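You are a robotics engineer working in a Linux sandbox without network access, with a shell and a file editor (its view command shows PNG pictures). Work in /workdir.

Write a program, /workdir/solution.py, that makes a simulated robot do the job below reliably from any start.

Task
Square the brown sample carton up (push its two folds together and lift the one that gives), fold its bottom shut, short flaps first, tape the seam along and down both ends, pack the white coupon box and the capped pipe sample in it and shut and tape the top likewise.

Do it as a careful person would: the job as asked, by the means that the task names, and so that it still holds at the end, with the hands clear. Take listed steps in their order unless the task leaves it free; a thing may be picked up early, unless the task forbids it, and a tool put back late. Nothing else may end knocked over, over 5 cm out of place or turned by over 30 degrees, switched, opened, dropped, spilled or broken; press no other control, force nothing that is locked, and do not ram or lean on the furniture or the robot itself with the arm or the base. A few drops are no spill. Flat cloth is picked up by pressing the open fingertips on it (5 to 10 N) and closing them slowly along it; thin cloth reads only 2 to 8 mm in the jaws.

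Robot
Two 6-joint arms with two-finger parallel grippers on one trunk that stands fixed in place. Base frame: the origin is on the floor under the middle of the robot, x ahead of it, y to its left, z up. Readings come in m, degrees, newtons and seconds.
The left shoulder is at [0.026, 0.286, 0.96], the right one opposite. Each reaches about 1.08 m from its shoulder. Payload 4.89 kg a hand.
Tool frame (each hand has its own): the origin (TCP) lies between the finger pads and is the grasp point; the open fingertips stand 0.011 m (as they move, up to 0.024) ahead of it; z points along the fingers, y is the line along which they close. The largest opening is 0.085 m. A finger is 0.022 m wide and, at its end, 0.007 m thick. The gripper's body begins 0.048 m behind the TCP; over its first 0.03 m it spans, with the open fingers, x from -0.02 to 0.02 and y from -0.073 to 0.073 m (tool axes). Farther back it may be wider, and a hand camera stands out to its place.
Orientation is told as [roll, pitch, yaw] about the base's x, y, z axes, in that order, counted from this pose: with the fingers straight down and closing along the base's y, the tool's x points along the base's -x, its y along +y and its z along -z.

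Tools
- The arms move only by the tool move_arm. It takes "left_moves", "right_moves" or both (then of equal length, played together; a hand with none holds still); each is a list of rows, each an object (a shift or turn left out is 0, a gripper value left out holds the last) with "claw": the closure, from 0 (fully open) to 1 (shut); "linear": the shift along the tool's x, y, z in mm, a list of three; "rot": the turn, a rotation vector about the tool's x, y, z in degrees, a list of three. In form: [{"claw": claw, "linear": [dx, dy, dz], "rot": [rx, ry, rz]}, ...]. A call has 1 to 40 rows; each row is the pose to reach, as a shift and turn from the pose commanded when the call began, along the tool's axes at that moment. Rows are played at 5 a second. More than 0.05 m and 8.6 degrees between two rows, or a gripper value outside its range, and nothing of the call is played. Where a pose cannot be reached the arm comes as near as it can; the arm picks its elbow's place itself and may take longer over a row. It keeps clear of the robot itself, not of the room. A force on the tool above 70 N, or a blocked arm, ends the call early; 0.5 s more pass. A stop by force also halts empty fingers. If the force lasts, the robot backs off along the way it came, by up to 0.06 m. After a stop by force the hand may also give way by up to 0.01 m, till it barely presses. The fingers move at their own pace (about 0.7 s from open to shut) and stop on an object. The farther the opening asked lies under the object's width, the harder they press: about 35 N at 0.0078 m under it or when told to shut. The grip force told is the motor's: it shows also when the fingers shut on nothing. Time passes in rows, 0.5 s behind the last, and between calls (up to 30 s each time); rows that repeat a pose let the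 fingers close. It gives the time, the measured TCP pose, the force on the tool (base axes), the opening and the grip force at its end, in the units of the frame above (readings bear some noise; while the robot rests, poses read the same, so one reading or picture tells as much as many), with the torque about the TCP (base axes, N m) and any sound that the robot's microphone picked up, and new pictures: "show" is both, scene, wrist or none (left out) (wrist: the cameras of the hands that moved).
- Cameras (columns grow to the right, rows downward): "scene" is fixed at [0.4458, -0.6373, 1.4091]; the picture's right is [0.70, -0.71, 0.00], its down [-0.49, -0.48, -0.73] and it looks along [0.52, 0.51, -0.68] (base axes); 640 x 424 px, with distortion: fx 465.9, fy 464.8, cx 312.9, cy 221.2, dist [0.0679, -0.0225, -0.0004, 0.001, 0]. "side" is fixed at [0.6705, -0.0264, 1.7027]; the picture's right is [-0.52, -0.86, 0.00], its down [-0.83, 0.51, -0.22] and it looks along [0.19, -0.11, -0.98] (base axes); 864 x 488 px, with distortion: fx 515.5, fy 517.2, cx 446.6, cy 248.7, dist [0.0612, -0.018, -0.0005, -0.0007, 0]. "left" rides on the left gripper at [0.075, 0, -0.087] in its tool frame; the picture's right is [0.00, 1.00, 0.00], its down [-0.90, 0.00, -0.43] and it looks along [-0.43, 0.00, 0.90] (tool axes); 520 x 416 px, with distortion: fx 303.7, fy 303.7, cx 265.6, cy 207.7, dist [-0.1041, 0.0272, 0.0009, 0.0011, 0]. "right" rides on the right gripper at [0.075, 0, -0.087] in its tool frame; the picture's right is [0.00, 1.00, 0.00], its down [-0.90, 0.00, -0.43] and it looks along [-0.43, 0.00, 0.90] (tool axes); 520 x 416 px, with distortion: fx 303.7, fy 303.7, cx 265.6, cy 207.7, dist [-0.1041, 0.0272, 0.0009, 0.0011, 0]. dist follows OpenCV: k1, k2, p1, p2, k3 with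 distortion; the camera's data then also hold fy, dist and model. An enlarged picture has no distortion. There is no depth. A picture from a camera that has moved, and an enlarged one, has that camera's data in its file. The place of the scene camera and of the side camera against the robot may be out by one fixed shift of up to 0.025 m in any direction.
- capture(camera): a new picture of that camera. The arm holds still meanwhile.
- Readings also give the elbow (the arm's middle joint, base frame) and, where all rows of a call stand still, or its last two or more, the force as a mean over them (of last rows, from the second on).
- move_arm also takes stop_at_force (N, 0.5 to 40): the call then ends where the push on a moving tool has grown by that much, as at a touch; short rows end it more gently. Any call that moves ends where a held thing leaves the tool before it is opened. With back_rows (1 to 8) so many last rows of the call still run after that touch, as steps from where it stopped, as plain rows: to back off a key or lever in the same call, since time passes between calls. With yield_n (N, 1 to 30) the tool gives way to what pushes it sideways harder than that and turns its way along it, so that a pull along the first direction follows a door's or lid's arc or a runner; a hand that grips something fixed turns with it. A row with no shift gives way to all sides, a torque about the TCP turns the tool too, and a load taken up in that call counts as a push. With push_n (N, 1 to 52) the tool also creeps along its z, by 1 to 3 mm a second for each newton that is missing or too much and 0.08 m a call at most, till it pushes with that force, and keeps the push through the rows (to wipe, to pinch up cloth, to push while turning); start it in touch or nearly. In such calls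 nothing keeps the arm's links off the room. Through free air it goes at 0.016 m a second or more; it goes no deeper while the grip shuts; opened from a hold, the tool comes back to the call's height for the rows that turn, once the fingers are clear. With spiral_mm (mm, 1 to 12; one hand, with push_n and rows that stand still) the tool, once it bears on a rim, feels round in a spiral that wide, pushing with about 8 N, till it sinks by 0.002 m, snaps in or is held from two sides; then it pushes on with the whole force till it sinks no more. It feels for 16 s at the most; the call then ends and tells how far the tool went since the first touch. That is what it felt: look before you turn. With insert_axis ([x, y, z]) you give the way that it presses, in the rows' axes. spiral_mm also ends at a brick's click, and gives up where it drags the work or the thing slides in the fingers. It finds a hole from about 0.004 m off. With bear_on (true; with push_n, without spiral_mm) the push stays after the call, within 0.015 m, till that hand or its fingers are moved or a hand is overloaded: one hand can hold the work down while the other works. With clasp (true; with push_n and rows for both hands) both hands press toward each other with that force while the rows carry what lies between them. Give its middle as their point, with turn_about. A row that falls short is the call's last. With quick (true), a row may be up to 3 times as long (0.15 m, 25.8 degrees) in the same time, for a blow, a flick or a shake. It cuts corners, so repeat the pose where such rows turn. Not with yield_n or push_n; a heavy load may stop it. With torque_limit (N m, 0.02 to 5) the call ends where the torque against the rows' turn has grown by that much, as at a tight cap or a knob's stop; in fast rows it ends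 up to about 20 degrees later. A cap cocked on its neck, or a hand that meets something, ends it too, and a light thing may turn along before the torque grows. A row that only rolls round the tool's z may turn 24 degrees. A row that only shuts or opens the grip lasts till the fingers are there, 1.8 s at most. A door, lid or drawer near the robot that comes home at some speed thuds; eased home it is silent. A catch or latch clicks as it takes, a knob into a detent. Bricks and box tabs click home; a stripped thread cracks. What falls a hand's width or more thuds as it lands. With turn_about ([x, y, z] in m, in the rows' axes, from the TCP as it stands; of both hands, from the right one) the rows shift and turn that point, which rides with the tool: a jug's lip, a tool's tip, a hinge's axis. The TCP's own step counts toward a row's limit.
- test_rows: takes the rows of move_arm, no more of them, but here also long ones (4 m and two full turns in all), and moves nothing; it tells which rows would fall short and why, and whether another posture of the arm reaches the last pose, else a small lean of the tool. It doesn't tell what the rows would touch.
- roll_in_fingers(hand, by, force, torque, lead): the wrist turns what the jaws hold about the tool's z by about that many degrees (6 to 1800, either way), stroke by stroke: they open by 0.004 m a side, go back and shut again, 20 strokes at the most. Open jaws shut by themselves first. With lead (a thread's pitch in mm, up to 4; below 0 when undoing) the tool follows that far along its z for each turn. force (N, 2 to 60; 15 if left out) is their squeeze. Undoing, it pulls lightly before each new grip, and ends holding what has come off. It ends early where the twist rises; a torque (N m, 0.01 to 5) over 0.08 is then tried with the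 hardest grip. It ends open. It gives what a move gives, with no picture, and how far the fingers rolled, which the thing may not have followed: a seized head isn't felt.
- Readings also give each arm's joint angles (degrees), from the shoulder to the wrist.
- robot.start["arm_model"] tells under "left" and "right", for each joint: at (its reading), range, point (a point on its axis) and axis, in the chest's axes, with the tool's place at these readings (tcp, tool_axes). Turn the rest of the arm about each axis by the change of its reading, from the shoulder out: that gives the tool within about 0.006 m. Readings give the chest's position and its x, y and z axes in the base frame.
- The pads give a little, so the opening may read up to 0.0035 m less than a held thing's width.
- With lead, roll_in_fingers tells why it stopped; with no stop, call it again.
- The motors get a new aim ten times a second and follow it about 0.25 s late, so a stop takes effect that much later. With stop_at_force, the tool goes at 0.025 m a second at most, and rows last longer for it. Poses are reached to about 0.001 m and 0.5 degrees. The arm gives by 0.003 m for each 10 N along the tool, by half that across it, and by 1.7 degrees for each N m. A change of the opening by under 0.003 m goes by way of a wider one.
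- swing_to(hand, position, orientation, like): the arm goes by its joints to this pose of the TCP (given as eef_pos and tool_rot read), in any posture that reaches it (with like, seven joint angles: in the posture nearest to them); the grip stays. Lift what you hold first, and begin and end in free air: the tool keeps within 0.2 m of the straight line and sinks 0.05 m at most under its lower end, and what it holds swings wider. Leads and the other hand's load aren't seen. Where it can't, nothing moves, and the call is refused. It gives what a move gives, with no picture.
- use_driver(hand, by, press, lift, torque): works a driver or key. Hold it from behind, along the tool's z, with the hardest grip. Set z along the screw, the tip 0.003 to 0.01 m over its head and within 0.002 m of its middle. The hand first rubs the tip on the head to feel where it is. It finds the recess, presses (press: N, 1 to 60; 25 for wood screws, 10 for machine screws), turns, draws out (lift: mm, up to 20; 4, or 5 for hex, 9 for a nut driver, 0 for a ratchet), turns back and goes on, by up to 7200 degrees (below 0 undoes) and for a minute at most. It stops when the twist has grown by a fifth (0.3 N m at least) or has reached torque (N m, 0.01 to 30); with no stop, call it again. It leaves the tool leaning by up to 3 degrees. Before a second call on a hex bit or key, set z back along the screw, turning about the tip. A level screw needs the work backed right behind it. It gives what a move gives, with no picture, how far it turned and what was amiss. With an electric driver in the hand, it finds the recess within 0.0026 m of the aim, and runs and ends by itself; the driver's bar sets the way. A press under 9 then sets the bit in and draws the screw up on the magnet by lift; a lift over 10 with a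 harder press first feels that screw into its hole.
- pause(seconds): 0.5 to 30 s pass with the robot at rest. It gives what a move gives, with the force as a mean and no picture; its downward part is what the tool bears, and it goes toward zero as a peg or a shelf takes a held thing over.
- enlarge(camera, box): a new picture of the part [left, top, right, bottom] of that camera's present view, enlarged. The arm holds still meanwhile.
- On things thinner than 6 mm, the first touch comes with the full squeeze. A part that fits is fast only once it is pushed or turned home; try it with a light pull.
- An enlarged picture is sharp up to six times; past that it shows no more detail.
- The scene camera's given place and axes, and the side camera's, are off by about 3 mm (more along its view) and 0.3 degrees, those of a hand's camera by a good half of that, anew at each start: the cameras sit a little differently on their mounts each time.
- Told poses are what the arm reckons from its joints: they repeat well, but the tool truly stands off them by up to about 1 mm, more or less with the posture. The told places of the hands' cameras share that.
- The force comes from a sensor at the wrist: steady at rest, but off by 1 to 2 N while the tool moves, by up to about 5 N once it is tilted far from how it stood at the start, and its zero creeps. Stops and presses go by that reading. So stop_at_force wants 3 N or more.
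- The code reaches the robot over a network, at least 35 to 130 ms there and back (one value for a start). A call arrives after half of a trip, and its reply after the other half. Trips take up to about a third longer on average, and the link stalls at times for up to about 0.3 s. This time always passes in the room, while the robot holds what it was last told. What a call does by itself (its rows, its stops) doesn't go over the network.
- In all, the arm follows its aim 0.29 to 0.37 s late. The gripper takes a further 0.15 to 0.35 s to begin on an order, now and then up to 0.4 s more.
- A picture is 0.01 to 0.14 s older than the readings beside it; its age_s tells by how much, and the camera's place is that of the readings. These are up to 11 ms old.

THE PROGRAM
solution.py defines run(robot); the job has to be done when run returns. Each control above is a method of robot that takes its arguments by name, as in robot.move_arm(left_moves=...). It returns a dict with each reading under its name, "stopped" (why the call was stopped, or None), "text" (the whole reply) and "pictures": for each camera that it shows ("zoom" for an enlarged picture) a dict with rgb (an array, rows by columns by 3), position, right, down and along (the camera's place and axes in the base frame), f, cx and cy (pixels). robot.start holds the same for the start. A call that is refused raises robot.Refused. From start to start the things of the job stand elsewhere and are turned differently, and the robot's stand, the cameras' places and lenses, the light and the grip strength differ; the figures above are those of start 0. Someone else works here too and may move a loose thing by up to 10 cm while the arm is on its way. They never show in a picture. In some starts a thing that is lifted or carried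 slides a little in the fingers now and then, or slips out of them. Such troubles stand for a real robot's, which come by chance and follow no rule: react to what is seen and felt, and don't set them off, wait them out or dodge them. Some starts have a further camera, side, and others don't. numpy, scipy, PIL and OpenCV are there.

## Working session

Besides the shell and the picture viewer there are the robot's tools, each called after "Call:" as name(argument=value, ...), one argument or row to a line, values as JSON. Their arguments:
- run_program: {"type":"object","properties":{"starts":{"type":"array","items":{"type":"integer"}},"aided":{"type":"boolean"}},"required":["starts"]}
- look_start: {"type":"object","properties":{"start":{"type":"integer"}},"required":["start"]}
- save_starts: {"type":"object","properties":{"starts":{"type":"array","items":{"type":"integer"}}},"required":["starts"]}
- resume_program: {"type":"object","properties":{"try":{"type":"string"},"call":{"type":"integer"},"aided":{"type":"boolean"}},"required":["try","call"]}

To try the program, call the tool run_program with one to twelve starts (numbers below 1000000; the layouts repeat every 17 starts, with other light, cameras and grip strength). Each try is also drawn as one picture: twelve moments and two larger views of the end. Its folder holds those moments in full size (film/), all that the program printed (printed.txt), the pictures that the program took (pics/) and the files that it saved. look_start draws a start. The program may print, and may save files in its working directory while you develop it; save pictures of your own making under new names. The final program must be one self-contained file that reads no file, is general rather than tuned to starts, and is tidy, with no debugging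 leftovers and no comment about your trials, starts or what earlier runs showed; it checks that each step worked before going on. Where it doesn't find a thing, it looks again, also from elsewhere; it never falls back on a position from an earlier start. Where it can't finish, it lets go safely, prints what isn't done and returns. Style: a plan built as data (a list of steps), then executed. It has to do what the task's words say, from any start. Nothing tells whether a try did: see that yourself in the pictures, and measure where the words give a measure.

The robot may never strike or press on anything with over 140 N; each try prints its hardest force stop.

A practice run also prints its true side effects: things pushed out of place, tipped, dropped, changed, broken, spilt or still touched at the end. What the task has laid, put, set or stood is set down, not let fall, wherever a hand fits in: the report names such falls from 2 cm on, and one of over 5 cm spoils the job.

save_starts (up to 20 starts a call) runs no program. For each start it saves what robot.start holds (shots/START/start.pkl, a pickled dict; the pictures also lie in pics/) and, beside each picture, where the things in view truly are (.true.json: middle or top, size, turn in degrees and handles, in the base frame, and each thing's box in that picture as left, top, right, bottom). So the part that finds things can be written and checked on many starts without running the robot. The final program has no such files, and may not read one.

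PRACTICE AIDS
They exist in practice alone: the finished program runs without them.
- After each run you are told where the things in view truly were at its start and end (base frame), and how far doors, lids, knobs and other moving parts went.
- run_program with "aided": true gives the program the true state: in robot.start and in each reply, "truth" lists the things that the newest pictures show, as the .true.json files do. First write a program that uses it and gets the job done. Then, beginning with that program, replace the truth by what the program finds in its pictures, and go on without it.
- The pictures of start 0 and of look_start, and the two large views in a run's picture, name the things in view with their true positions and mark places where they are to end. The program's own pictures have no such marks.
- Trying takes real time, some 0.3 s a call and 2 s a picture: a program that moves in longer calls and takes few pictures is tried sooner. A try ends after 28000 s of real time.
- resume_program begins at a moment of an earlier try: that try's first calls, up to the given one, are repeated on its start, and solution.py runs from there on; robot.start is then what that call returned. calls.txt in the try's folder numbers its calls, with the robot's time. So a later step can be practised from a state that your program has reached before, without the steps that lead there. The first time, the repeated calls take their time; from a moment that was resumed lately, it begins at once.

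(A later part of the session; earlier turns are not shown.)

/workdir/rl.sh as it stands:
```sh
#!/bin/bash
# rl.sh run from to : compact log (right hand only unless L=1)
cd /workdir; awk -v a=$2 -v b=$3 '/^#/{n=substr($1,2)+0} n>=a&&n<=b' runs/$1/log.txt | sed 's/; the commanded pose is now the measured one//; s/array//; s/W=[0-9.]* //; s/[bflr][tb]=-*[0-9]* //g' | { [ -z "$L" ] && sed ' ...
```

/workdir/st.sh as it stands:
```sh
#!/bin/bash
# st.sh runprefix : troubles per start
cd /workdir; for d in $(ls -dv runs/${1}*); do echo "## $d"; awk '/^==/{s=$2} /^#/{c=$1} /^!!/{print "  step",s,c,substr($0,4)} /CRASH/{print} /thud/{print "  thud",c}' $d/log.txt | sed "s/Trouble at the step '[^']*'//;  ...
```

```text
truly, at the start (base frame, m): brown sample carton middle [0.746, -0.197, 0.742], turned -102.0 degrees; white coupon box middle [0.67, 0.033, 0.756], turned -72.0 degrees; brown sample carton inside top [0.703, -0.188, 0.818], turned -102.0 degrees; capped pipe sample middle [0.762, 0.198, 0.762], turned -94.0 degrees; brown sample carton back wall middle [0.715, -0.344, 0.751], turned to 178.0 degrees (shut 90.0, open 0.0); brown sample carton back bottom flap middle [0.628, -0.325, 0.751], turned to 0.0 degrees (shut 90.0, open 0.0); brown sample carton right bottom flap middle [0.625, -0.361, 0.744], turned to -0.0 degrees (shut 90.0, open 0.0); brown sample carton back top flap middle [0.802, -0.362, 0.751], turned to 0.0 degrees (shut 90.0, open 0.0); brown sample carton front bottom flap middle [0.659, -0.179, 0.742], turned to 0.0 degrees (shut 90.0, open 0.0); brown sample carton left wall middle [0.754, -0.163, 0.748], turned to 2.0 degrees (shut 90.0, open 0.0); brown sample carton left bottom flap middle [0.671, -0.145, 0.748], turned to 0.0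 degrees (shut 90.0, open 0.0); brown sample carton front top flap middle [0.833, -0.216, 0.742], turned to 0.0 degrees (shut 90.0, open 0.0); brown sample carton left top flap middle [0.837, -0.181, 0.748], turned to 0.0 degrees (shut 90.0, open 0.0); red tape gun middle [0.886, -0.567, 0.769], turned -9.0 degrees; leaflet middle [1.055, -0.151, 0.873], turned -90.0 degrees
truly, at the end (base frame, m): brown sample carton middle [0.726, 0.027, 0.792], turned 1.0 degrees; white coupon box middle [0.73, -0.088, 0.763], turned -179.0 degrees; brown sample carton inside top [0.727, -0.05, 0.748], turned 1.0 degrees; capped pipe sample middle [0.729, -0.015, 0.765], turned 102.0 degrees; brown sample carton back top flap middle [0.728, -0.089, 0.843], turned to 90.0 degrees (shut 90.0, open 0.0); brown sample carton front top flap middle [0.726, -0.012, 0.843], turned to 90.3 degrees (shut 90.0, open 0.0); brown sample carton left top flap middle [0.653, -0.052, 0.839], turned to 90.2 degrees (shut 90.0, open 0.0); brown sample carton back wall middle [0.729, -0.127, 0.792], turned to 90.2 degrees (shut 90.0, open 0.0); brown sample carton right top flap middle [0.801, -0.049, 0.839], turned to 90.3 degrees (shut 90.0, open 0.0); brown sample carton left wall middle [0.615, -0.052, 0.792], turned to 89.8 degrees (shut 90.0, open 0.0)
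truly, parts that move: brown sample carton back wall turns from 90 (shut) to 0 (open) degrees: 178 at the start, 45 to 178 on the way, 90.2 at the end; brown sample carton back bottom flap turns from 90 (shut) to 0 (open) degrees: 0 at the start, 0 to 90.6 on the way, 90 at the end; brown sample carton right bottom flap turns from 90 (shut) to 0 (open) degrees: -0 at the start, -0.9 to 161.7 on the way, 89.7 at the end; brown sample carton back top flap turns from 90 (shut) to 0 (open) degrees: 0 at the start, -0.3 to 90.4 on the way, 90 at the end; brown sample carton front bottom flap turns from 90 (shut) to 0 (open) degrees: 0 at the start, -0.4 to 90.7 on the way, 90 at the end; brown sample carton left wall turns from 90 (shut) to 0 (open) degrees: 2 at the start, 2 to 135 on the way, 89.8 at the end; brown sample carton left bottom flap turns from 90 (shut) to 0 (open) degrees: 0 at the start, -3.4 to 164.6 on the way, 89.7 at the end; brown sample carton front top flap turns from 90 (shut) to 0 (open) degrees: 0 at the start, -0.1 to 90.4 on the way, 90.3 at the end
('DONE',)

start 28: the program ran to its end; ended at 931 s after 437 calls; force stops 0; side effects: none; picture: runs/042_start28/film.png
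truly, at the start (base frame, m): brown sample carton middle [0.848, -0.18, 0.742], turned -99.0 degrees; white coupon box middle [0.879, 0.112, 0.756], turned 18.0 degrees; brown sample carton inside top [0.804, -0.173, 0.818], turned -99.0 degrees; capped pipe sample middle [0.854, -0.012, 0.762], turned -84.0 degrees; brown sample carton back bottom flap middle [0.737, -0.314, 0.751], turned to 0.0 degrees (shut 90.0, open 0.0); brown sample carton back wall middle [0.825, -0.328, 0.751], turned to 178.0 degrees (shut 90.0, open 0.0); brown sample carton front bottom flap middle [0.76, -0.166, 0.742], turned to 0.0 degrees (shut 90.0, open 0.0); brown sample carton left bottom flap middle [0.769, -0.132, 0.748], turned to 0.0 degrees (shut 90.0, open 0.0); brown sample carton back top flap middle [0.913, -0.341, 0.751], turned to 0.0 degrees (shut 90.0, open 0.0); red tape gun middle [0.834, -0.586, 0.769], turned 10.0 degrees; brown sample carton left wall middle [0.853, -0.145, 0.748], turned to 2.0 degrees (shut 90.0, open 0.0); brown sample carton front top flap middle [0.935, -0.193, 0.742], turned to 0.0 degrees (shut 90.0, open 0.0); brown sample carton left top flap middle [0.937, -0.158, 0.748], turned to 0.0 degrees (shut 90.0, open 0.0)
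truly, at the end (base frame, m): brown sample carton middle [0.724, 0.026, 0.792], turned 1.0 degrees; white coupon box middle [0.73, -0.089, 0.763], turned -178.0 degrees; brown sample carton inside top [0.724, -0.05, 0.748], turned 1.0 degrees; capped pipe sample middle [0.728, -0.014, 0.765], turned 119.0 degrees; brown sample carton front top flap middle [0.724, -0.012, 0.843], turned to 90.3 degrees (shut 90.0, open 0.0); brown sample carton back top flap middle [0.731, -0.089, 0.843], turned to 90.1 degrees (shut 90.0, open 0.0); brown sample carton left top flap middle [0.654, -0.05, 0.839], turned to 90.0 degrees (shut 90.0, open 0.0); brown sample carton back wall middle [0.731, -0.127, 0.792], turned to 92.4 degrees (shut 90.0, open 0.0); brown sample carton right top flap middle [0.801, -0.051, 0.839], turned to 90.0 degrees (shut 90.0, open 0.0); brown sample carton left wall middle [0.616, -0.052, 0.792], turned to 87.6 degrees (shut 90.0, open 0.0)
truly, parts that move: brown sample carton back bottom flap turns from 90 (shut) to 0 (open) degrees: 0 at the start, 0 to 90.3 on the way, 90 at the end; brown sample carton back wall turns from 90 (shut) to 0 (open) degrees: 178 at the start, 45 to 178 on the way, 92.4 at the end; brown sample carton front bottom flap turns from 90 (shut) to 0 (open) degrees: 0 at the start, 0 to 90.3 on the way, 90 at the end; brown sample carton left bottom flap turns from 90 (shut) to 0 (open) degrees: 0 at the start, -1.6 to 164.3 on the way, 89.7 at the end; brown sample carton back top flap turns from 90 (shut) to 0 (open) degrees: 0 at the start, 0 to 90.3 on the way, 90.1 at the end; brown sample carton left wall turns from 90 (shut) to 0 (open) degrees: 2 at the start, 2 to 135 on the way, 87.6 at the end; brown sample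 carton front top flap turns from 90 (shut) to 0 (open) degrees: 0 at the start, 0 to 90.3 on the way, 90.3 at the end; brown sample carton left top flap turns from 90 (shut) to 0 (open) degrees: 0 at the start, 0 to 164 on the way, 90 at the end
("Trouble at 'pack the coupon box': a move ended early: stopped in row 2 (left hand): the force on the tool ch
("Trouble at 'pack the coupon box': the coupon box does not show in the carton",)
('DONE',)

start 29: the program ran to its end; ended at 881 s after 413 calls; force stops 0; side effects: none; picture: runs/042_start29/film.png
truly, at the start (base frame, m): brown sample carton middle [0.809, -0.096, 0.742], turned -108.0 degrees; white coupon box middle [0.85, 0.141, 0.756], turned -101.0 degrees; brown sample carton inside top [0.767, -0.082, 0.818], turned -108.0 degrees; capped pipe sample middle [0.734, 0.128, 0.762], turned -92.0 degrees; brown sample carton back bottom flap middle [0.679, -0.211, 0.751], turned to 0.0 degrees (shut 90.0, open 0.0); brown sample carton right bottom flap middle [0.671, -0.245, 0.744], turned to -0.0 degrees (shut 90.0, open 0.0); brown sample carton back wall middle [0.763, -0.238, 0.751], turned to 178.0 degrees (shut 90.0, open 0.0); brown sample carton right wall middle [0.752, -0.272, 0.744], turned to 2.0 degrees (shut 90.0, open 0.0); brown sample carton front bottom flap middle [0.725, -0.068, 0.742], turned to 0.0 degrees (shut 90.0, open 0.0); brown sample carton right top flap middle [0.833, -0.298, 0.744], turned to -0.0 degrees (shut 90.0, open 0.0); brown sample carton back top flap middle [0.848, -0.266, 0.751], turned to 0.0 degrees (shut 90.0, open 0.0); brown sample carton left bottom flap middle [0.739, -0.036, 0.748], turned to 0.0 degrees (shut 90.0,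 open 0.0); brown sample carton left wall middle [0.82, -0.062, 0.748], turned to 2.0 degrees (shut 90.0, open 0.0); brown sample carton front top flap middle [0.894, -0.123, 0.742], turned to 0.0 degrees (shut 90.0, open 0.0); red tape gun middle [0.821, -0.478, 0.769], turned -1.0 degrees; brown sample carton left top flap middle [0.901, -0.088, 0.748], turned to 0.0 degrees (shut 90.0, open 0.0)
truly, at the end (base frame, m): brown sample carton middle [0.725, 0.027, 0.792], turned 1.0 degrees; white coupon box middle [0.727, -0.08, 0.763], turned -180.0 degrees; brown sample carton inside top [0.726, -0.05, 0.748], turned 1.0 degrees; capped pipe sample middle [0.727, -0.01, 0.765], turned 107.0 degrees; brown sample carton front top flap middle [0.725, -0.011, 0.843], turned to 90.3 degrees (shut 90.0, open 0.0); brown sample carton back top flap middle [0.728, -0.088, 0.843], turned to 90.1 degrees (shut 90.0, open 0.0); brown sample carton left top flap middle [0.653, -0.05, 0.839], turned to 90.2 degrees (shut 90.0, open 0.0); brown sample carton back wall middle [0.729, -0.127, 0.792], turned to 91.0 degrees (shut 90.0, open 0.0); brown sample carton right top flap middle [0.8, -0.049, 0.839], turned to 90.3 degrees (shut 90.0, open 0.0); brown sample carton left wall middle [0.615, -0.051, 0.792], turned to 89.0 degrees (shut 90.0, open 0.0)
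truly, parts that move: brown sample carton back bottom flap turns from 90 (shut) to 0 (open) degrees: 0 at the start, 0 to 90.4 on the way, 90 at the end; brown sample carton right bottom flap turns from 90 (shut) to 0 (open) degrees: -0 at the start, -1.5 to 158.9 on the way, 89.7 at the end; brown sample carton back wall turns from 90 (shut) to 0 (open) degrees: 178 at the start, 45 to 178 on the way, 91 at the end; brown sample carton right wall turns from 90 (shut) to 0 (open) degrees: 2 at the start, 2 to 135 on the way, 89 at the end; brown sample carton front bottom flap turns from 90 (shut) to 0 (open) degrees: 0 at the start, 0 to 90.4 on the way, 90 at the end; brown sample carton right top flap turns from 90 (shut) to 0 (open) degrees: -0 at the start, -0 to 163.8 on the way, 90.3 at the end; brown sample carton back top flap turns from 90 (shut) to 0 (open) degrees: 0 at the start, -0.1 to 90.3 on the way, 90.1 at the end; brown sample carton left bottom flap turns from 90 (shut) to 0 (open) degrees: 0 at the start, -2.8 to 169.7 on the way, 89.7 at the end
('DONE',)

start 30: the program ran to its end; ended at 1086 s after 496 calls; force stops 0; side effects: none; picture: runs/042_start30/film.png
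truly, at the start (base frame, m): brown sample carton middle [0.8, -0.063, 0.742], turned -61.0 degrees; white coupon box middle [0.753, 0.143, 0.756], turned -20.0 degrees; brown sample carton inside top [0.761, -0.084, 0.818], turned -61.0 degrees; capped pipe sample middle [0.769, 0.312, 0.762], turned -158.0 degrees; brown sample carton back bottom flap middle [0.795, -0.237, 0.751], turned to 0.0 degrees (shut 90.0, open 0.0); brown sample carton front bottom flap middle [0.723, -0.106, 0.742], turned to 0.0 degrees (shut 90.0, open 0.0); brown sample carton left bottom flap middle [0.709, -0.073, 0.748], turned to 0.0 degrees (shut 90.0, open 0.0); brown sample carton right bottom flap middle [0.816, -0.266, 0.744], turned to -0.0 degrees (shut 90.0, open 0.0); brown sample carton back wall middle [0.873, -0.194, 0.751], turned to 178.0 degrees (shut 90.0, open 0.0); brown sample carton left wall middle [0.783, -0.032, 0.748], turned to 2.0 degrees (shut 90.0, open 0.0); brown sample carton right wall middle [0.89, -0.225, 0.744], turned to 2.0 degrees (shut 90.0, open 0.0); brown sample carton back top flap middle [0.951, -0.151, 0.751], turned to 0.0 degrees (shut 90.0, open 0.0); brown sample carton left top flap middle [0.858, 0.009, 0.748], turned to 0.0 degrees (shut 90.0, open 0.0); brown sample carton front top flap middle [0.878, -0.02, 0.742], turned to 0.0 degrees (shut 90.0, open 0.0); red tape gun middle [0.883, -0.425, 0.769], turned 3.0 degrees; brown sample carton right top flap middle [0.964, -0.183, 0.744], turned to -0.0 degrees (shut 90.0, open 0.0)
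truly, at the end (base frame, m): brown sample carton middle [0.723, 0.023, 0.792], turned 2.0 degrees; white coupon box middle [0.733, -0.095, 0.763], turned -176.0 degrees; brown sample carton inside top [0.726, -0.054, 0.748], turned 2.0 degrees; capped pipe sample middle [0.728, -0.018, 0.765], turned 37.0 degrees; brown sample carton back top flap middle [0.733, -0.092, 0.843], turned to 90.0 degrees (shut 90.0, open 0.0); brown sample carton front top flap middle [0.725, -0.015, 0.843], turned to 90.3 degrees (shut 90.0, open 0.0); brown sample carton left top flap middle [0.655, -0.055, 0.839], turned to 90.1 degrees (shut 90.0, open 0.0); brown sample carton back wall middle [0.734, -0.13, 0.792], turned to 91.9 degrees (shut 90.0, open 0.0); brown sample carton right top flap middle [0.802, -0.052, 0.839], turned to 90.2 degrees (shut 90.0, open 0.0); brown sample carton left wall middle [0.617, -0.058, 0.792], turned to 88.1 degrees (shut 90.0, open 0.0)
truly, parts that move: brown sample carton back bottom flap turns from 90 (shut) to 0 (open) degrees: 0 at the start, 0 to 90.3 on the way, 90 at the end; brown sample carton front bottom flap turns from 90 (shut) to 0 (open) degrees: 0 at the start, -0.1 to 90.3 on the way, 90 at the end; brown sample carton left bottom flap turns from 90 (shut) to 0 (open) degrees: 0 at the start, -2.3 to 163.6 on the way, 89.7 at the end; brown sample carton right bottom flap turns from 90 (shut) to 0 (open) degrees: -0 at the start, -0.8 to 163.3 on the way, 89.7 at the end; brown sample carton back wall turns from 90 (shut) to 0 (open) degrees: 178 at the start, 45 to 178 on the way, 91.9 at the end; brown sample carton left wall turns from 90 (shut) to 0 (open) degrees: 2 at the start, 2 to 135 on the way, 88.1 at the end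; brown sample carton right wall turns from 90 (shut) to 0 (open) degrees: 2 at the start, 2 to 135 on the way, 88.1 at the end; brown sample carton back top flap turns from 90 (shut) to 0 (open) degrees: 0 at the start, -1.1 to 90.3 on the way, 90 at the end
("Trouble at 'tape the bottom': the tape gun has slipped in the fingers",)
("Trouble at 'tape the bottom': the carton does not have the shape that it should",)
("Trouble at 'tape the bottom': a move ended early: stopped in row 7 (right hand): the held thing left the too
("Trouble at 'tape the bottom': the carton does not have the shape that it should",)
('DONE',)

start 31: the program ran to its end; ended at 1052 s after 496 calls; force stops 0; side effects: none; picture: runs/042_start31/film.png
truly, at the start (base frame, m): brown sample carton middle [0.815, 0.071, 0.742], turned -84.0 degrees; white coupon box middle [0.946, 0.244, 0.756], turned 60.0 degrees; brown sample carton inside top [0.771, 0.067, 0.818], turned -84.0 degrees; capped pipe sample middle [0.801, 0.246, 0.762], turned 120.0 degrees; brown sample carton back bottom flap middle [0.741, -0.087, 0.751], turned to 0.0 degrees (shut 90.0, open 0.0); brown sample carton right bottom flap middle [0.749, -0.121, 0.744], turned to -0.0 degrees (shut 90.0, open 0.0); brown sample carton front bottom flap middle [0.727, 0.063, 0.742], turned to 0.0 degrees (shut 90.0, open 0.0); brown sample carton left bottom flap middle [0.727, 0.098, 0.748], turned to 0.0 degrees (shut 90.0, open 0.0); brown sample carton back wall middle [0.83, -0.078, 0.751], turned to 178.0 degrees (shut 90.0, open 0.0); brown sample carton left wall middle [0.812, 0.106, 0.748], turned to 2.0 degrees (shut 90.0, open 0.0); red tape gun middle [0.824, -0.308, 0.769],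 turned 11.0 degrees
truly, at the end (base frame, m): brown sample carton middle [0.722, 0.035, 0.792], turned 1.0 degrees; white coupon box middle [0.725, -0.083, 0.763], turned -177.0 degrees; brown sample carton inside top [0.724, -0.042, 0.748], turned 1.0 degrees; capped pipe sample middle [0.721, -0.005, 0.765], turned -34.0 degrees; brown sample carton back top flap middle [0.73, -0.08, 0.843], turned to 90.0 degrees (shut 90.0, open 0.0); brown sample carton left top flap middle [0.653, -0.042, 0.839], turned to 90.7 degrees (shut 90.0, open 0.0); brown sample carton front top flap middle [0.723, -0.003, 0.843], turned to 90.4 degrees (shut 90.0, open 0.0); brown sample carton right top flap middle [0.8, -0.041, 0.839], turned to 90.5 degrees (shut 90.0, open 0.0); brown sample carton left wall middle [0.615, -0.045, 0.792], turned to 88.2 degrees (shut 90.0, open 0.0); brown sample carton back wall middle [0.731, -0.118, 0.792], turned to 91.8 degrees (shut 90.0, open 0.0); brown sample carton left bottom flap middle [0.653, -0.042, 0.745], turned to 89.7 degrees (shut 90.0, open 0.0); brown sample carton right wall middle [0.838, -0.039, 0.792], turned to 88.2 degrees (shut 90.0, open 0.0); brown sample carton back bottom flap middle [0.73, -0.08, 0.742], turned to 90.0 degrees (shut 90.0, open 0.0); brown sample carton front bottom flap middle [0.723, -0.003, 0.742], turned to 90.0 degrees (shut 90.0, open 0.0)
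truly, parts that move: brown sample carton back bottom flap turns from 90 (shut) to 0 (open) degrees: 0 at the start, 0 to 90.3 on the way, 90 at the end; brown sample carton right bottom flap turns from 90 (shut) to 0 (open) degrees: -0 at the start, -0.9 to 164.5 on the way, 89.7 at the end; brown sample carton front bottom flap turns from 90 (shut) to 0 (open) degrees: 0 at the start, -0.3 to 90.4 on the way, 90 at the end; brown sample carton left bottom flap turns from 90 (shut) to 0 (open) degrees: 0 at the start, -3.1 to 162.4 on the way, 89.7 at the end; brown sample carton back wall turns from 90 (shut) to 0 (open) degrees: 178 at the start, 45 to 178 on the way, 91.8 at the end; brown sample carton left wall turns from 90 (shut) to 0 (open) degrees: 2 at the start, 2 to 135 on the way, 88.2 at the end; brown sample carton left top flap turns from 90 (shut) to 0 (open) degrees: 0 at the start, 0 to 166.2 on the way, 90.7 at the end; brown sample carton front top flap turns from 90 (shut) to 0 (open) degrees: 0 at the start, -0.4 to 90.4 on the way, 90.4 at the end
("Trouble at 'tape the bottom': a move ended early: stopped in row 18 (right hand): the held thing left the to
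("Trouble at 'tape the bottom': the carton does not have the shape that it should",)
("Trouble at 'pack the coupon box': a move ended early: stopped in row 9 (left hand): the held thing left the 
("Trouble at 'pack the coupon box': the coupon box does not show in the carton",)
("Trouble at 'pack the coupon box': a move ended early: stopped in row 8 (left hand): the held thing left the 
("Trouble at 'pack the coupon box': the coupon box does not show in the carton",)
('DONE',)

start 32: the program ran to its end; ended at 900 s after 425 calls; force stops 0; side effects: none; picture: runs/042_start32/film.png
truly, at the start (base frame, m): brown sample carton middle [0.767, -0.012, 0.742], turned -89.0 degrees; white coupon box middle [0.801, 0.162, 0.756], turned 93.0 degrees; brown sample carton inside top [0.723, -0.013, 0.818], turned -89.0 degrees; capped pipe sample middle [0.658, 0.127, 0.762], turned -108.0 degrees; brown sample carton back bottom flap middle [0.68, -0.163, 0.751], turned to 0.0 degrees (shut 90.0, open 0.0); brown sample carton right bottom flap middle [0.684, -0.198, 0.744], turned to -0.0 degrees (shut 90.0, open 0.0); brown sample carton front bottom flap middle [0.678, -0.013, 0.742], turned to 0.0 degrees (shut 90.0, open 0.0); brown sample carton back wall middle [0.769, -0.162, 0.751], turned to 178.0 degrees (shut 90.0, open 0.0); brown sample carton left bottom flap middle [0.682, 0.022, 0.748], turned to 0.0 degrees (shut 90.0, open 0.0); brown sample carton right wall middle [0.769, -0.198, 0.744], turned to 2.0 degrees (shut 90.0, open 0.0); brown sample carton left wall middle [0.767, 0.023, 0.748], turned to 2.0 degrees (shut 90.0, open 0.0)
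truly, at the end (base frame, m): brown sample carton middle [0.721, 0.027, 0.792], turned 2.0 degrees; white coupon box middle [0.729, -0.082, 0.763], turned 4.0 degrees; brown sample carton inside top [0.724, -0.05, 0.748], turned 2.0 degrees; capped pipe sample middle [0.726, -0.008, 0.765], turned 96.0 degrees; brown sample carton front top flap middle [0.723, -0.011, 0.843], turned to 90.3 degrees (shut 90.0, open 0.0); brown sample carton back top flap middle [0.731, -0.088, 0.843], turned to 90.1 degrees (shut 90.0, open 0.0); brown sample carton left top flap middle [0.653, -0.051, 0.839], turned to 90.0 degrees (shut 90.0, open 0.0); brown sample carton back wall middle [0.733, -0.126, 0.792], turned to 92.3 degrees (shut 90.0, open 0.0); brown sample carton right top flap middle [0.801, -0.048, 0.839], turned to 90.1 degrees (shut 90.0, open 0.0); brown sample carton left wall middle [0.615, -0.054, 0.792], turned to 87.7 degrees (shut 90.0, open 0.0)
truly, parts that move: brown sample carton back bottom flap turns from 90 (shut) to 0 (open) degrees: 0 at the start, 0 to 90.3 on the way, 90 at the end; brown sample carton right bottom flap turns from 90 (shut) to 0 (open) degrees: -0 at the start, -0.2 to 164.9 on the way, 89.7 at the end; brown sample carton front bottom flap turns from 90 (shut) to 0 (open) degrees: 0 at the start, -1 to 90.3 on the way, 90 at the end; brown sample carton back wall turns from 90 (shut) to 0 (open) degrees: 178 at the start, 45 to 178 on the way, 92.3 at the end; brown sample carton left bottom flap turns from 90 (shut) to 0 (open) degrees: 0 at the start, -3.1 to 162.1 on the way, 89.7 at the end; brown sample carton right wall turns from 90 (shut) to 0 (open) degrees: 2 at the start, 2 to 135 on the way, 87.7 at the end;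 brown sample carton left wall turns from 90 (shut) to 0 (open) degrees: 2 at the start, 2 to 135 on the way, 87.7 at the end; brown sample carton left top flap turns from 90 (shut) to 0 (open) degrees: 0 at the start, 0 to 164.2 on the way, 90 at the end
("Trouble at 'make room': the left fingers stand 0.0000 m apart, not 0.0500 m",)
("Trouble at 'make room': a sample still lies in the way",)
('DONE',)

start 33: the program ran to its end; ended at 865 s after 398 calls; force stops 0; side effects: none; picture: runs/042_start33/film.png
truly, at the start (base frame, m): brown sample carton middle [0.762, 0.065, 0.742], turned -68.0 degrees; white coupon box middle [0.812, 0.238, 0.756], turned 10.0 degrees; brown sample carton inside top [0.721, 0.049, 0.818], turned -68.0 degrees; capped pipe sample middle [0.707, 0.239, 0.762], turned -34.0 degrees; brown sample carton back bottom flap middle [0.735, -0.107, 0.751], turned to 0.0 degrees (shut 90.0, open 0.0); brown sample carton front bottom flap middle [0.68, 0.032, 0.742], turned to 0.0 degrees (shut 90.0, open 0.0); brown sample carton left bottom flap middle [0.67, 0.067, 0.748], turned to 0.0 degrees (shut 90.0, open 0.0); brown sample carton back wall middle [0.818, -0.074, 0.751], turned to 178.0 degrees (shut 90.0, open 0.0); brown sample carton left wall middle [0.749, 0.098, 0.748], turned to 2.0 degrees (shut 90.0, open 0.0); brown sample carton left top flap middle [0.828, 0.129, 0.748], turned to 0.0 degrees (shut 90.0, open 0.0)
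truly, at the end (base frame, m): brown sample carton middle [0.722, 0.026, 0.792], turned 1.0 degrees; white coupon box middle [0.728, -0.086, 0.763], turned -179.0 degrees; brown sample carton inside top [0.724, -0.051, 0.748], turned 1.0 degrees; capped pipe sample middle [0.729, -0.013, 0.765], turned 156.0 degrees; brown sample carton back top flap middle [0.727, -0.09, 0.843], turned to 90.1 degrees (shut 90.0, open 0.0); brown sample carton left top flap middle [0.651, -0.052, 0.839], turned to 90.1 degrees (shut 90.0, open 0.0); brown sample carton front top flap middle [0.723, -0.012, 0.843], turned to 90.3 degrees (shut 90.0, open 0.0); brown sample carton back wall middle [0.728, -0.128, 0.792], turned to 91.2 degrees (shut 90.0, open 0.0); brown sample carton right top flap middle [0.799, -0.05, 0.839], turned to 90.2 degrees (shut 90.0, open 0.0); brown sample carton left wall middle [0.613, -0.054, 0.792], turned to 88.8 degrees (shut 90.0, open 0.0)
truly, parts that move: brown sample carton back bottom flap turns from 90 (shut) to 0 (open) degrees: 0 at the start, 0 to 90.4 on the way, 90 at the end; brown sample carton front bottom flap turns from 90 (shut) to 0 (open) degrees: 0 at the start, -1.3 to 90.3 on the way, 90 at the end; brown sample carton left bottom flap turns from 90 (shut) to 0 (open) degrees: 0 at the start, -3.5 to 164.3 on the way, 89.7 at the end; brown sample carton back wall turns from 90 (shut) to 0 (open) degrees: 178 at the start, 45 to 178 on the way, 91.2 at the end; brown sample carton left wall turns from 90 (shut) to 0 (open) degrees: 2 at the start, 2 to 135 on the way, 88.8 at the end; brown sample carton left top flap turns from 90 (shut) to 0 (open) degrees: 0 at the start, 0 to 164.2 on the way, 90.1 at the end; brown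 sample carton front top flap turns from 90 (shut) to 0 (open) degrees: 0 at the start, -0.1 to 90.4 on the way, 90.3 at the end; brown sample carton back top flap turns from 90 (shut) to 0 (open) degrees: 0 at the start, 0 to 90.3 on the way, 90.1 at the end
('DONE',)

start 34: the program ran to its end; ended at 1134 s after 542 calls; force stops 0; side effects: none; picture: runs/042_start34/film.png
truly, at the start (base frame, m): brown sample carton middle [0.806, -0.149, 0.742], turned -80.0 degrees; white coupon box middle [0.887, 0.082, 0.756], turned -154.0 degrees; brown sample carton inside top [0.763, -0.156, 0.818], turned -80.0 degrees; capped pipe sample middle [0.86, 0.173, 0.762], turned 8.0 degrees; brown sample carton back bottom flap middle [0.744, -0.311, 0.751], turned to 0.0 degrees (shut 90.0, open 0.0); brown sample carton front bottom flap middle [0.719, -0.163, 0.742], turned to 0.0 degrees (shut 90.0, open 0.0); brown sample carton left bottom flap middle [0.717, -0.128, 0.748], turned to 0.0 degrees (shut 90.0, open 0.0); brown sample carton right bottom flap middle [0.754, -0.345, 0.744], turned to -0.0 degrees (shut 90.0, open 0.0); brown sample carton back wall middle [0.832, -0.296, 0.751], turned to 178.0 degrees (shut 90.0, open 0.0); brown sample carton left wall middle [0.801, -0.114, 0.748], turned to 2.0 degrees (shut 90.0, open 0.0); brown sample carton right wall middle [0.838, -0.331, 0.744], turned to 2.0 degrees (shut 90.0, open 0.0)
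truly, at the end (base frame, m): brown sample carton middle [0.725, 0.026, 0.792], turned 1.0 degrees; white coupon box middle [0.724, -0.089, 0.763], turned 2.0 degrees; brown sample carton inside top [0.726, -0.05, 0.748], turned 1.0 degrees; capped pipe sample middle [0.722, -0.013, 0.765], turned -147.0 degrees; brown sample carton front top flap middle [0.725, -0.012, 0.843], turned to 90.4 degrees (shut 90.0, open 0.0); brown sample carton back top flap middle [0.728, -0.089, 0.843], turned to 90.1 degrees (shut 90.0, open 0.0); brown sample carton left top flap middle [0.653, -0.052, 0.839], turned to 90.9 degrees (shut 90.0, open 0.0); brown sample carton back wall middle [0.728, -0.127, 0.792], turned to 90.4 degrees (shut 90.0, open 0.0); brown sample carton right top flap middle [0.8, -0.049, 0.839], turned to 90.8 degrees (shut 90.0, open 0.0); brown sample carton left wall middle [0.615, -0.053, 0.792], turned to 89.6 degrees (shut 90.0, open 0.0)
truly, parts that move: brown sample carton back bottom flap turns from 90 (shut) to 0 (open) degrees: 0 at the start, 0 to 90.4 on the way, 90 at the end; brown sample carton front bottom flap turns from 90 (shut) to 0 (open) degrees: 0 at the start, -0.4 to 90.4 on the way, 90 at the end; brown sample carton left bottom flap turns from 90 (shut) to 0 (open) degrees: 0 at the start, -2.8 to 168.6 on the way, 89.7 at the end; brown sample carton right bottom flap turns from 90 (shut) to 0 (open) degrees: -0 at the start, -1 to 156 on the way, 89.7 at the end; brown sample carton back wall turns from 90 (shut) to 0 (open) degrees: 178 at the start, 45 to 178 on the way, 90.4 at the end; brown sample carton left wall turns from 90 (shut) to 0 (open) degrees: 2 at the start, 2 to 135 on the way, 89.6 at the end; brown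 sample carton right wall turns from 90 (shut) to 0 (open) degrees: 2 at the start, 2 to 135 on the way, 89.6 at the end; brown sample carton left top flap turns from 90 (shut) to 0 (open) degrees: 0 at the start, 0 to 163.9 on the way, 90.9 at the end
("Trouble at 'make room': a move ended early: stopped in row 2 (left hand): the force on the tool changed by a
("Trouble at 'make room': a sample still lies in the way",)
("Trouble at 'pack the coupon box': a move ended early: stopped in row 8 (left hand): the held thing left the 
("Trouble at 'pack the coupon box': the coupon box does not show in the carton",)
("Trouble at 'pack the coupon box': a move ended early: stopped in row 10 (left hand): the held thing left the
("Trouble at 'pack the coupon box': the coupon box does not show in the carton",)
("Trouble at 'tape the top': a move ended early: stopped in row 21 (right hand): the held thing left the tool;
("Trouble at 'tape the top': the carton does not have the shape that it should",)
('DONE',)

start 35: the program ran to its end; ended at 894 s after 412 calls; force stops 0; side effects: none; picture: runs/042_start35/film.png
truly, at the start (base frame, m): brown sample carton middle [0.797, -0.136, 0.742], turned -76.0 degrees; white coupon box middle [0.664, 0.089, 0.756], turned -53.0 degrees; brown sample carton inside top [0.753, -0.147, 0.818], turned -76.0 degrees; capped pipe sample middle [0.792, 0.222, 0.762], turned -123.0 degrees; brown sample carton back bottom flap middle [0.748, -0.303, 0.751], turned to 0.0 degrees (shut 90.0, open 0.0); brown sample carton back wall middle [0.834, -0.281, 0.751], turned to 178.0 degrees (shut 90.0, open 0.0); brown sample carton front bottom flap middle [0.711, -0.158, 0.742], turned to 0.0 degrees (shut 90.0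, open 0.0); brown sample carton left bottom flap middle [0.706, -0.123, 0.748], turned to 0.0 degrees (shut 90.0, open 0.0); red tape gun middle [0.882, -0.488, 0.769], turned 2.0 degrees; brown sample carton back top flap middle [0.92, -0.259, 0.751], turned to 0.0 degrees (shut 90.0, open 0.0); brown sample carton left wall middle [0.788, -0.102, 0.748], turned to 2.0 degrees (shut 90.0, open 0.0); brown sample carton front top flap middle [0.883, -0.114, 0.742], turned to 0.0 degrees (shut 90.0, open 0.0)
truly, at the end (base frame, m): brown sample carton middle [0.726, 0.023, 0.792], turned 2.0 degrees; white coupon box middle [0.728, -0.084, 0.763], turned -178.0 degrees; brown sample carton inside top [0.728, -0.054, 0.748], turned 2.0 degrees; capped pipe sample middle [0.731, -0.013, 0.765], turned 69.0 degrees; brown sample carton back top flap middle [0.731, -0.092, 0.843], turned to 90.1 degrees (shut 90.0, open 0.0); brown sample carton front top flap middle [0.727, -0.015, 0.843], turned to 90.3 degrees (shut 90.0, open 0.0); brown sample carton left top flap middle [0.655, -0.055, 0.839], turned to 90.0 degrees (shut 90.0, open 0.0); brown sample carton back wall middle [0.732, -0.131, 0.792], turned to 90.9 degrees (shut 90.0, open 0.0); brown sample carton right top flap middle [0.803, -0.052, 0.839], turned to 90.0 degrees (shut 90.0, open 0.0); brown sample carton left wall middle [0.617, -0.057, 0.792], turned to 89.1 degrees (shut 90.0, open 0.0)
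truly, parts that move: brown sample carton back bottom flap turns from 90 (shut) to 0 (open) degrees: 0 at the start, 0 to 90.4 on the way, 90 at the end; brown sample carton back wall turns from 90 (shut) to 0 (open) degrees: 178 at the start, 45 to 178 on the way, 90.9 at the end; brown sample carton front bottom flap turns from 90 (shut) to 0 (open) degrees: 0 at the start, -1.1 to 90.4 on the way, 90 at the end; brown sample carton left bottom flap turns from 90 (shut) to 0 (open) degrees: 0 at the start, -1.6 to 166.8 on the way, 89.7 at the end; brown sample carton back top flap turns from 90 (shut) to 0 (open) degrees: 0 at the start, 0 to 90.3 on the way, 90.1 at the end; brown sample carton left wall turns from 90 (shut) to 0 (open) degrees: 2 at the start, 2 to 135 on the way, 89.1 at the end; brown sample carton front top flap turns from 90 (shut) to 0 (open) degrees: 0 at the start, -0.3 to 90.3 on the way, 90.3 at the end; brown sample carton left top flap turns from 90 (shut) to 0 (open) degrees: 0 at the start, 0 to 161.1 on the way, 90 at the end
('DONE',)
```

```bash
cd /workdir; cp -r src old/src_042; cat src/{core,things,vision,eyes,job}.py > old/final_042.py; ./st.sh 042_start2[568] | grep -v DONE; n=$(./st.sh 042_start25 | grep -m1 "no tape" | awk '{print substr($3,2)}'); ./rl.sh 042_start25 $((n-18)) $((n+2)) | cut -c1-110; n=$(./st.sh 042_start26 | grep -m1 "does not show" | awk '{print substr($3,2)}');  ./rl.sh 042_start26 $((n-85)) $((n)) | grep -E "look|heard|!!" | cut -c1-80
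```

```text
## runs/042_start25
  step 18 #351 Trouble at 'tape the top': no tape was heard coming off the roll
  step 18 #364 Trouble at 'tape the top': the carton does not have the shape that it should
## runs/042_start26
  step 8 #204 Trouble at 'tape the bottom': the tape does not show all along the seam and down both ends
## runs/042_start28
  step 13 #251 Trouble at 'pack the coupon box': : stopped in row 2 (left hand): the force on the tool changed by as much as was asked
  step 13 #264 Trouble at 'pack the coupon box': the coupon box does not show in the carton
#333 R[878,-194,993] F[2.1,1.8,-5.4] o22.0 C[727,22,792] y2 t90
  look57 grasp [-1.  3. -6.] e [-2. 12.]
#335 R[874,-59,994] F[2.0,1.7,-5.2] o22.0 C[727,22,792] y2 t90
#336 R[858,-59,994] F[5.1,2.2,-4.6] o22.0 C[727,22,792] y2 t90
#337 R[856,-59,994] F[5.6,1.8,-5.0] o22.0 C[727,22,792] y2 t90
#338 R[854,-59,994] F[7.2,2.1,-4.8] o22.0 | heard: rip C[727,22,792] y2 t90
#339 R[853,-59,1007] F[6.6,2.4,-6.2] o22.4 | heard: rip C[727,22,792] y2 t90
#340 R[852,-59,1020] F[7.2,2.5,-6.2] o22.4 | heard: rip C[727,22,792] y2 t90
#341 R[852,-60,1032] F[6.9,2.3,-6.4] o22.4 C[727,22,792] y2 t90
#342 R[849,-59,1051] F[2.4,1.8,-6.0] o22.0 C[727,22,792] y2 t90
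  look58 grasp [-1.  4. -8.] e [-3. 14.]
#344 R[838,-61,1051] F[2.6,2.4,-5.4] o22.0 C[727,22,792] y2 t90
#345 R[838,-61,1050] F[2.4,2.3,-0.3] o22.0 C[727,22,792] y2 t90
#346 R[838,-61,1050] F[2.7,2.3,1.0] o22.0 C[727,22,792] y2 t90
#347 R[822,-62,1050] F[3.3,2.5,1.7] o22.0 C[727,22,792] y2 t90
#348 R[805,-62,1050] F[3.7,2.3,1.8] o22.0 C[727,22,792] y2 t90
#349 R[788,-63,1050] F[3.6,2.6,0.9] o22.0 C[727,22,792] y2 t90
#350 R[771,-63,1050] F[3.5,2.6,1.4] o22.0 C[727,22,792] y2 t90
#351 R[754,-63,1050] F[3.3,2.3,2.6] o22.0 C[727,22,792] y2 t90
!! Trouble at 'tape the top': no tape was heard coming off the roll
#352 R[754,-63,1127] F[2.1,2.4,-6.4] o22.0 | heard: snap C[727,22,792] y2 t90
#353 R[755,-63,1127] F[2.1,2.2,-5.2] o22.0 C[727,22,792] y2 t90
  look23 grasp cal e [0. 0.]
  look24 grasp [-2. -3. -2.] e [-1. -8.]
  look25 grasp [-2. -3. -2.] e [-1. -8.]
#133 R[847,-58,1069] F[4.6,0.5,-4.1] o22.0 | heard: rip C[729,26,866] y178 t90
#135 R[844,-58,1081] F[5.6,0.1,-4.9] o22.4 | heard: rip C[729,26,866] y178 t90
#137 R[845,-58,1107] F[5.3,0.6,-5.1] o22.4 | heard: rip C[729,26,866] y178 t90
  look26 grasp [-2. -0. -4.] e [-1.  0.]
#140 R[831,-60,1127] F[1.1,1.2,1.7] o22.0 | heard: rip C[729,26,866] y178 t90
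#142 R[814,-60,1127] F[1.3,1.1,3.9] o22.0 | heard: rip C[729,26,866] y178 t90
#143 R[797,-59,1127] F[1.1,1.1,2.1] o22.0 | heard: rip C[729,26,866] y178 t90
#144 R[780,-58,1127] F[1.4,0.4,3.9] o22.0 | heard: rip C[729,26,866] y178 t90
#145 R[764,-56,1127] F[1.7,0.5,2.7] o22.0 | heard: rip C[729,26,866] y178 t90
#146 R[746,-56,1127] F[1.5,0.6,4.2] o22.0 | heard: rip C[729,26,866] y178 t90
#149  R[704,-54,1126] F[1.2,1.3,3.9] o22.0 | heard: rip C[729,26,866] y178 t90
#150  R[664,-51,1122] F[0.4,0.3,3.5] o22.0 | heard: rip C[729,26,866] y178 t90
#153  R[589,-47,1106] F[0.4,1.4,2.1] o22.0 | heard: rip C[729,26,866] y178 t90
#154  R[552,-44,1095] F[0.5,0.8,2.3] o22.0 | heard: rip C[729,26,866] y178 t90
#155  R[518,-42,1081] F[0.5,0.4,1.9] o22.0 | heard: rip C[729,26,866] y178 t90
#156  R[485,-41,1065] F[0.4,0.9,1.2] o22.0 | heard: rip C[729,26,866] y178 t90
#170 R[462,-39,1050] F[-4.6,1.0,-3.3] o22.4 | heard: rip C[729,26,866] y178 t90
#177 R[501,-41,1048] F[-2.7,2.1,-4.2] o22.4 | heard: snap C[729,26,866] y178 t90
  look27 grasp [-3.  3. -6.] e [-0. 11.]
  look28 carton [ 0.722  -0.052  -2.7713] [0.31, 0.16] 90.0 (90.0, 90.0) (0.0, 0
  look30 tape [0.25 1.   0.  ]
  look31 tape [0.25 1.   1.  ]
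  look32 tape [0.25 1.   1.  ]
  look33 tape [0.25 1.   1.  ]
!! Trouble at 'tape the bottom': the tape does not show all along the seam and d
```

```bash
cd /workdir; wc -l src/*.py; ls runs | tail -30
```

```text
  226 src/core.py
   48 src/dbg.py
   71 src/eyes.py
  800 src/job.py
  124 src/things.py
  241 src/vision.py
 1510 total
038_start12
038_start13
038_start14
038_start15
038_start16
038_start17
038_start18
039_start12
040_start11
040_start18
040_start19
040_start20
040_start21
040_start22
040_start23
040_start24
041_start22
041_start24
042_start12
042_start25
042_start26
042_start27
042_start28
042_start29
042_start30
042_start31
042_start32
042_start33
042_start34
042_start35
```

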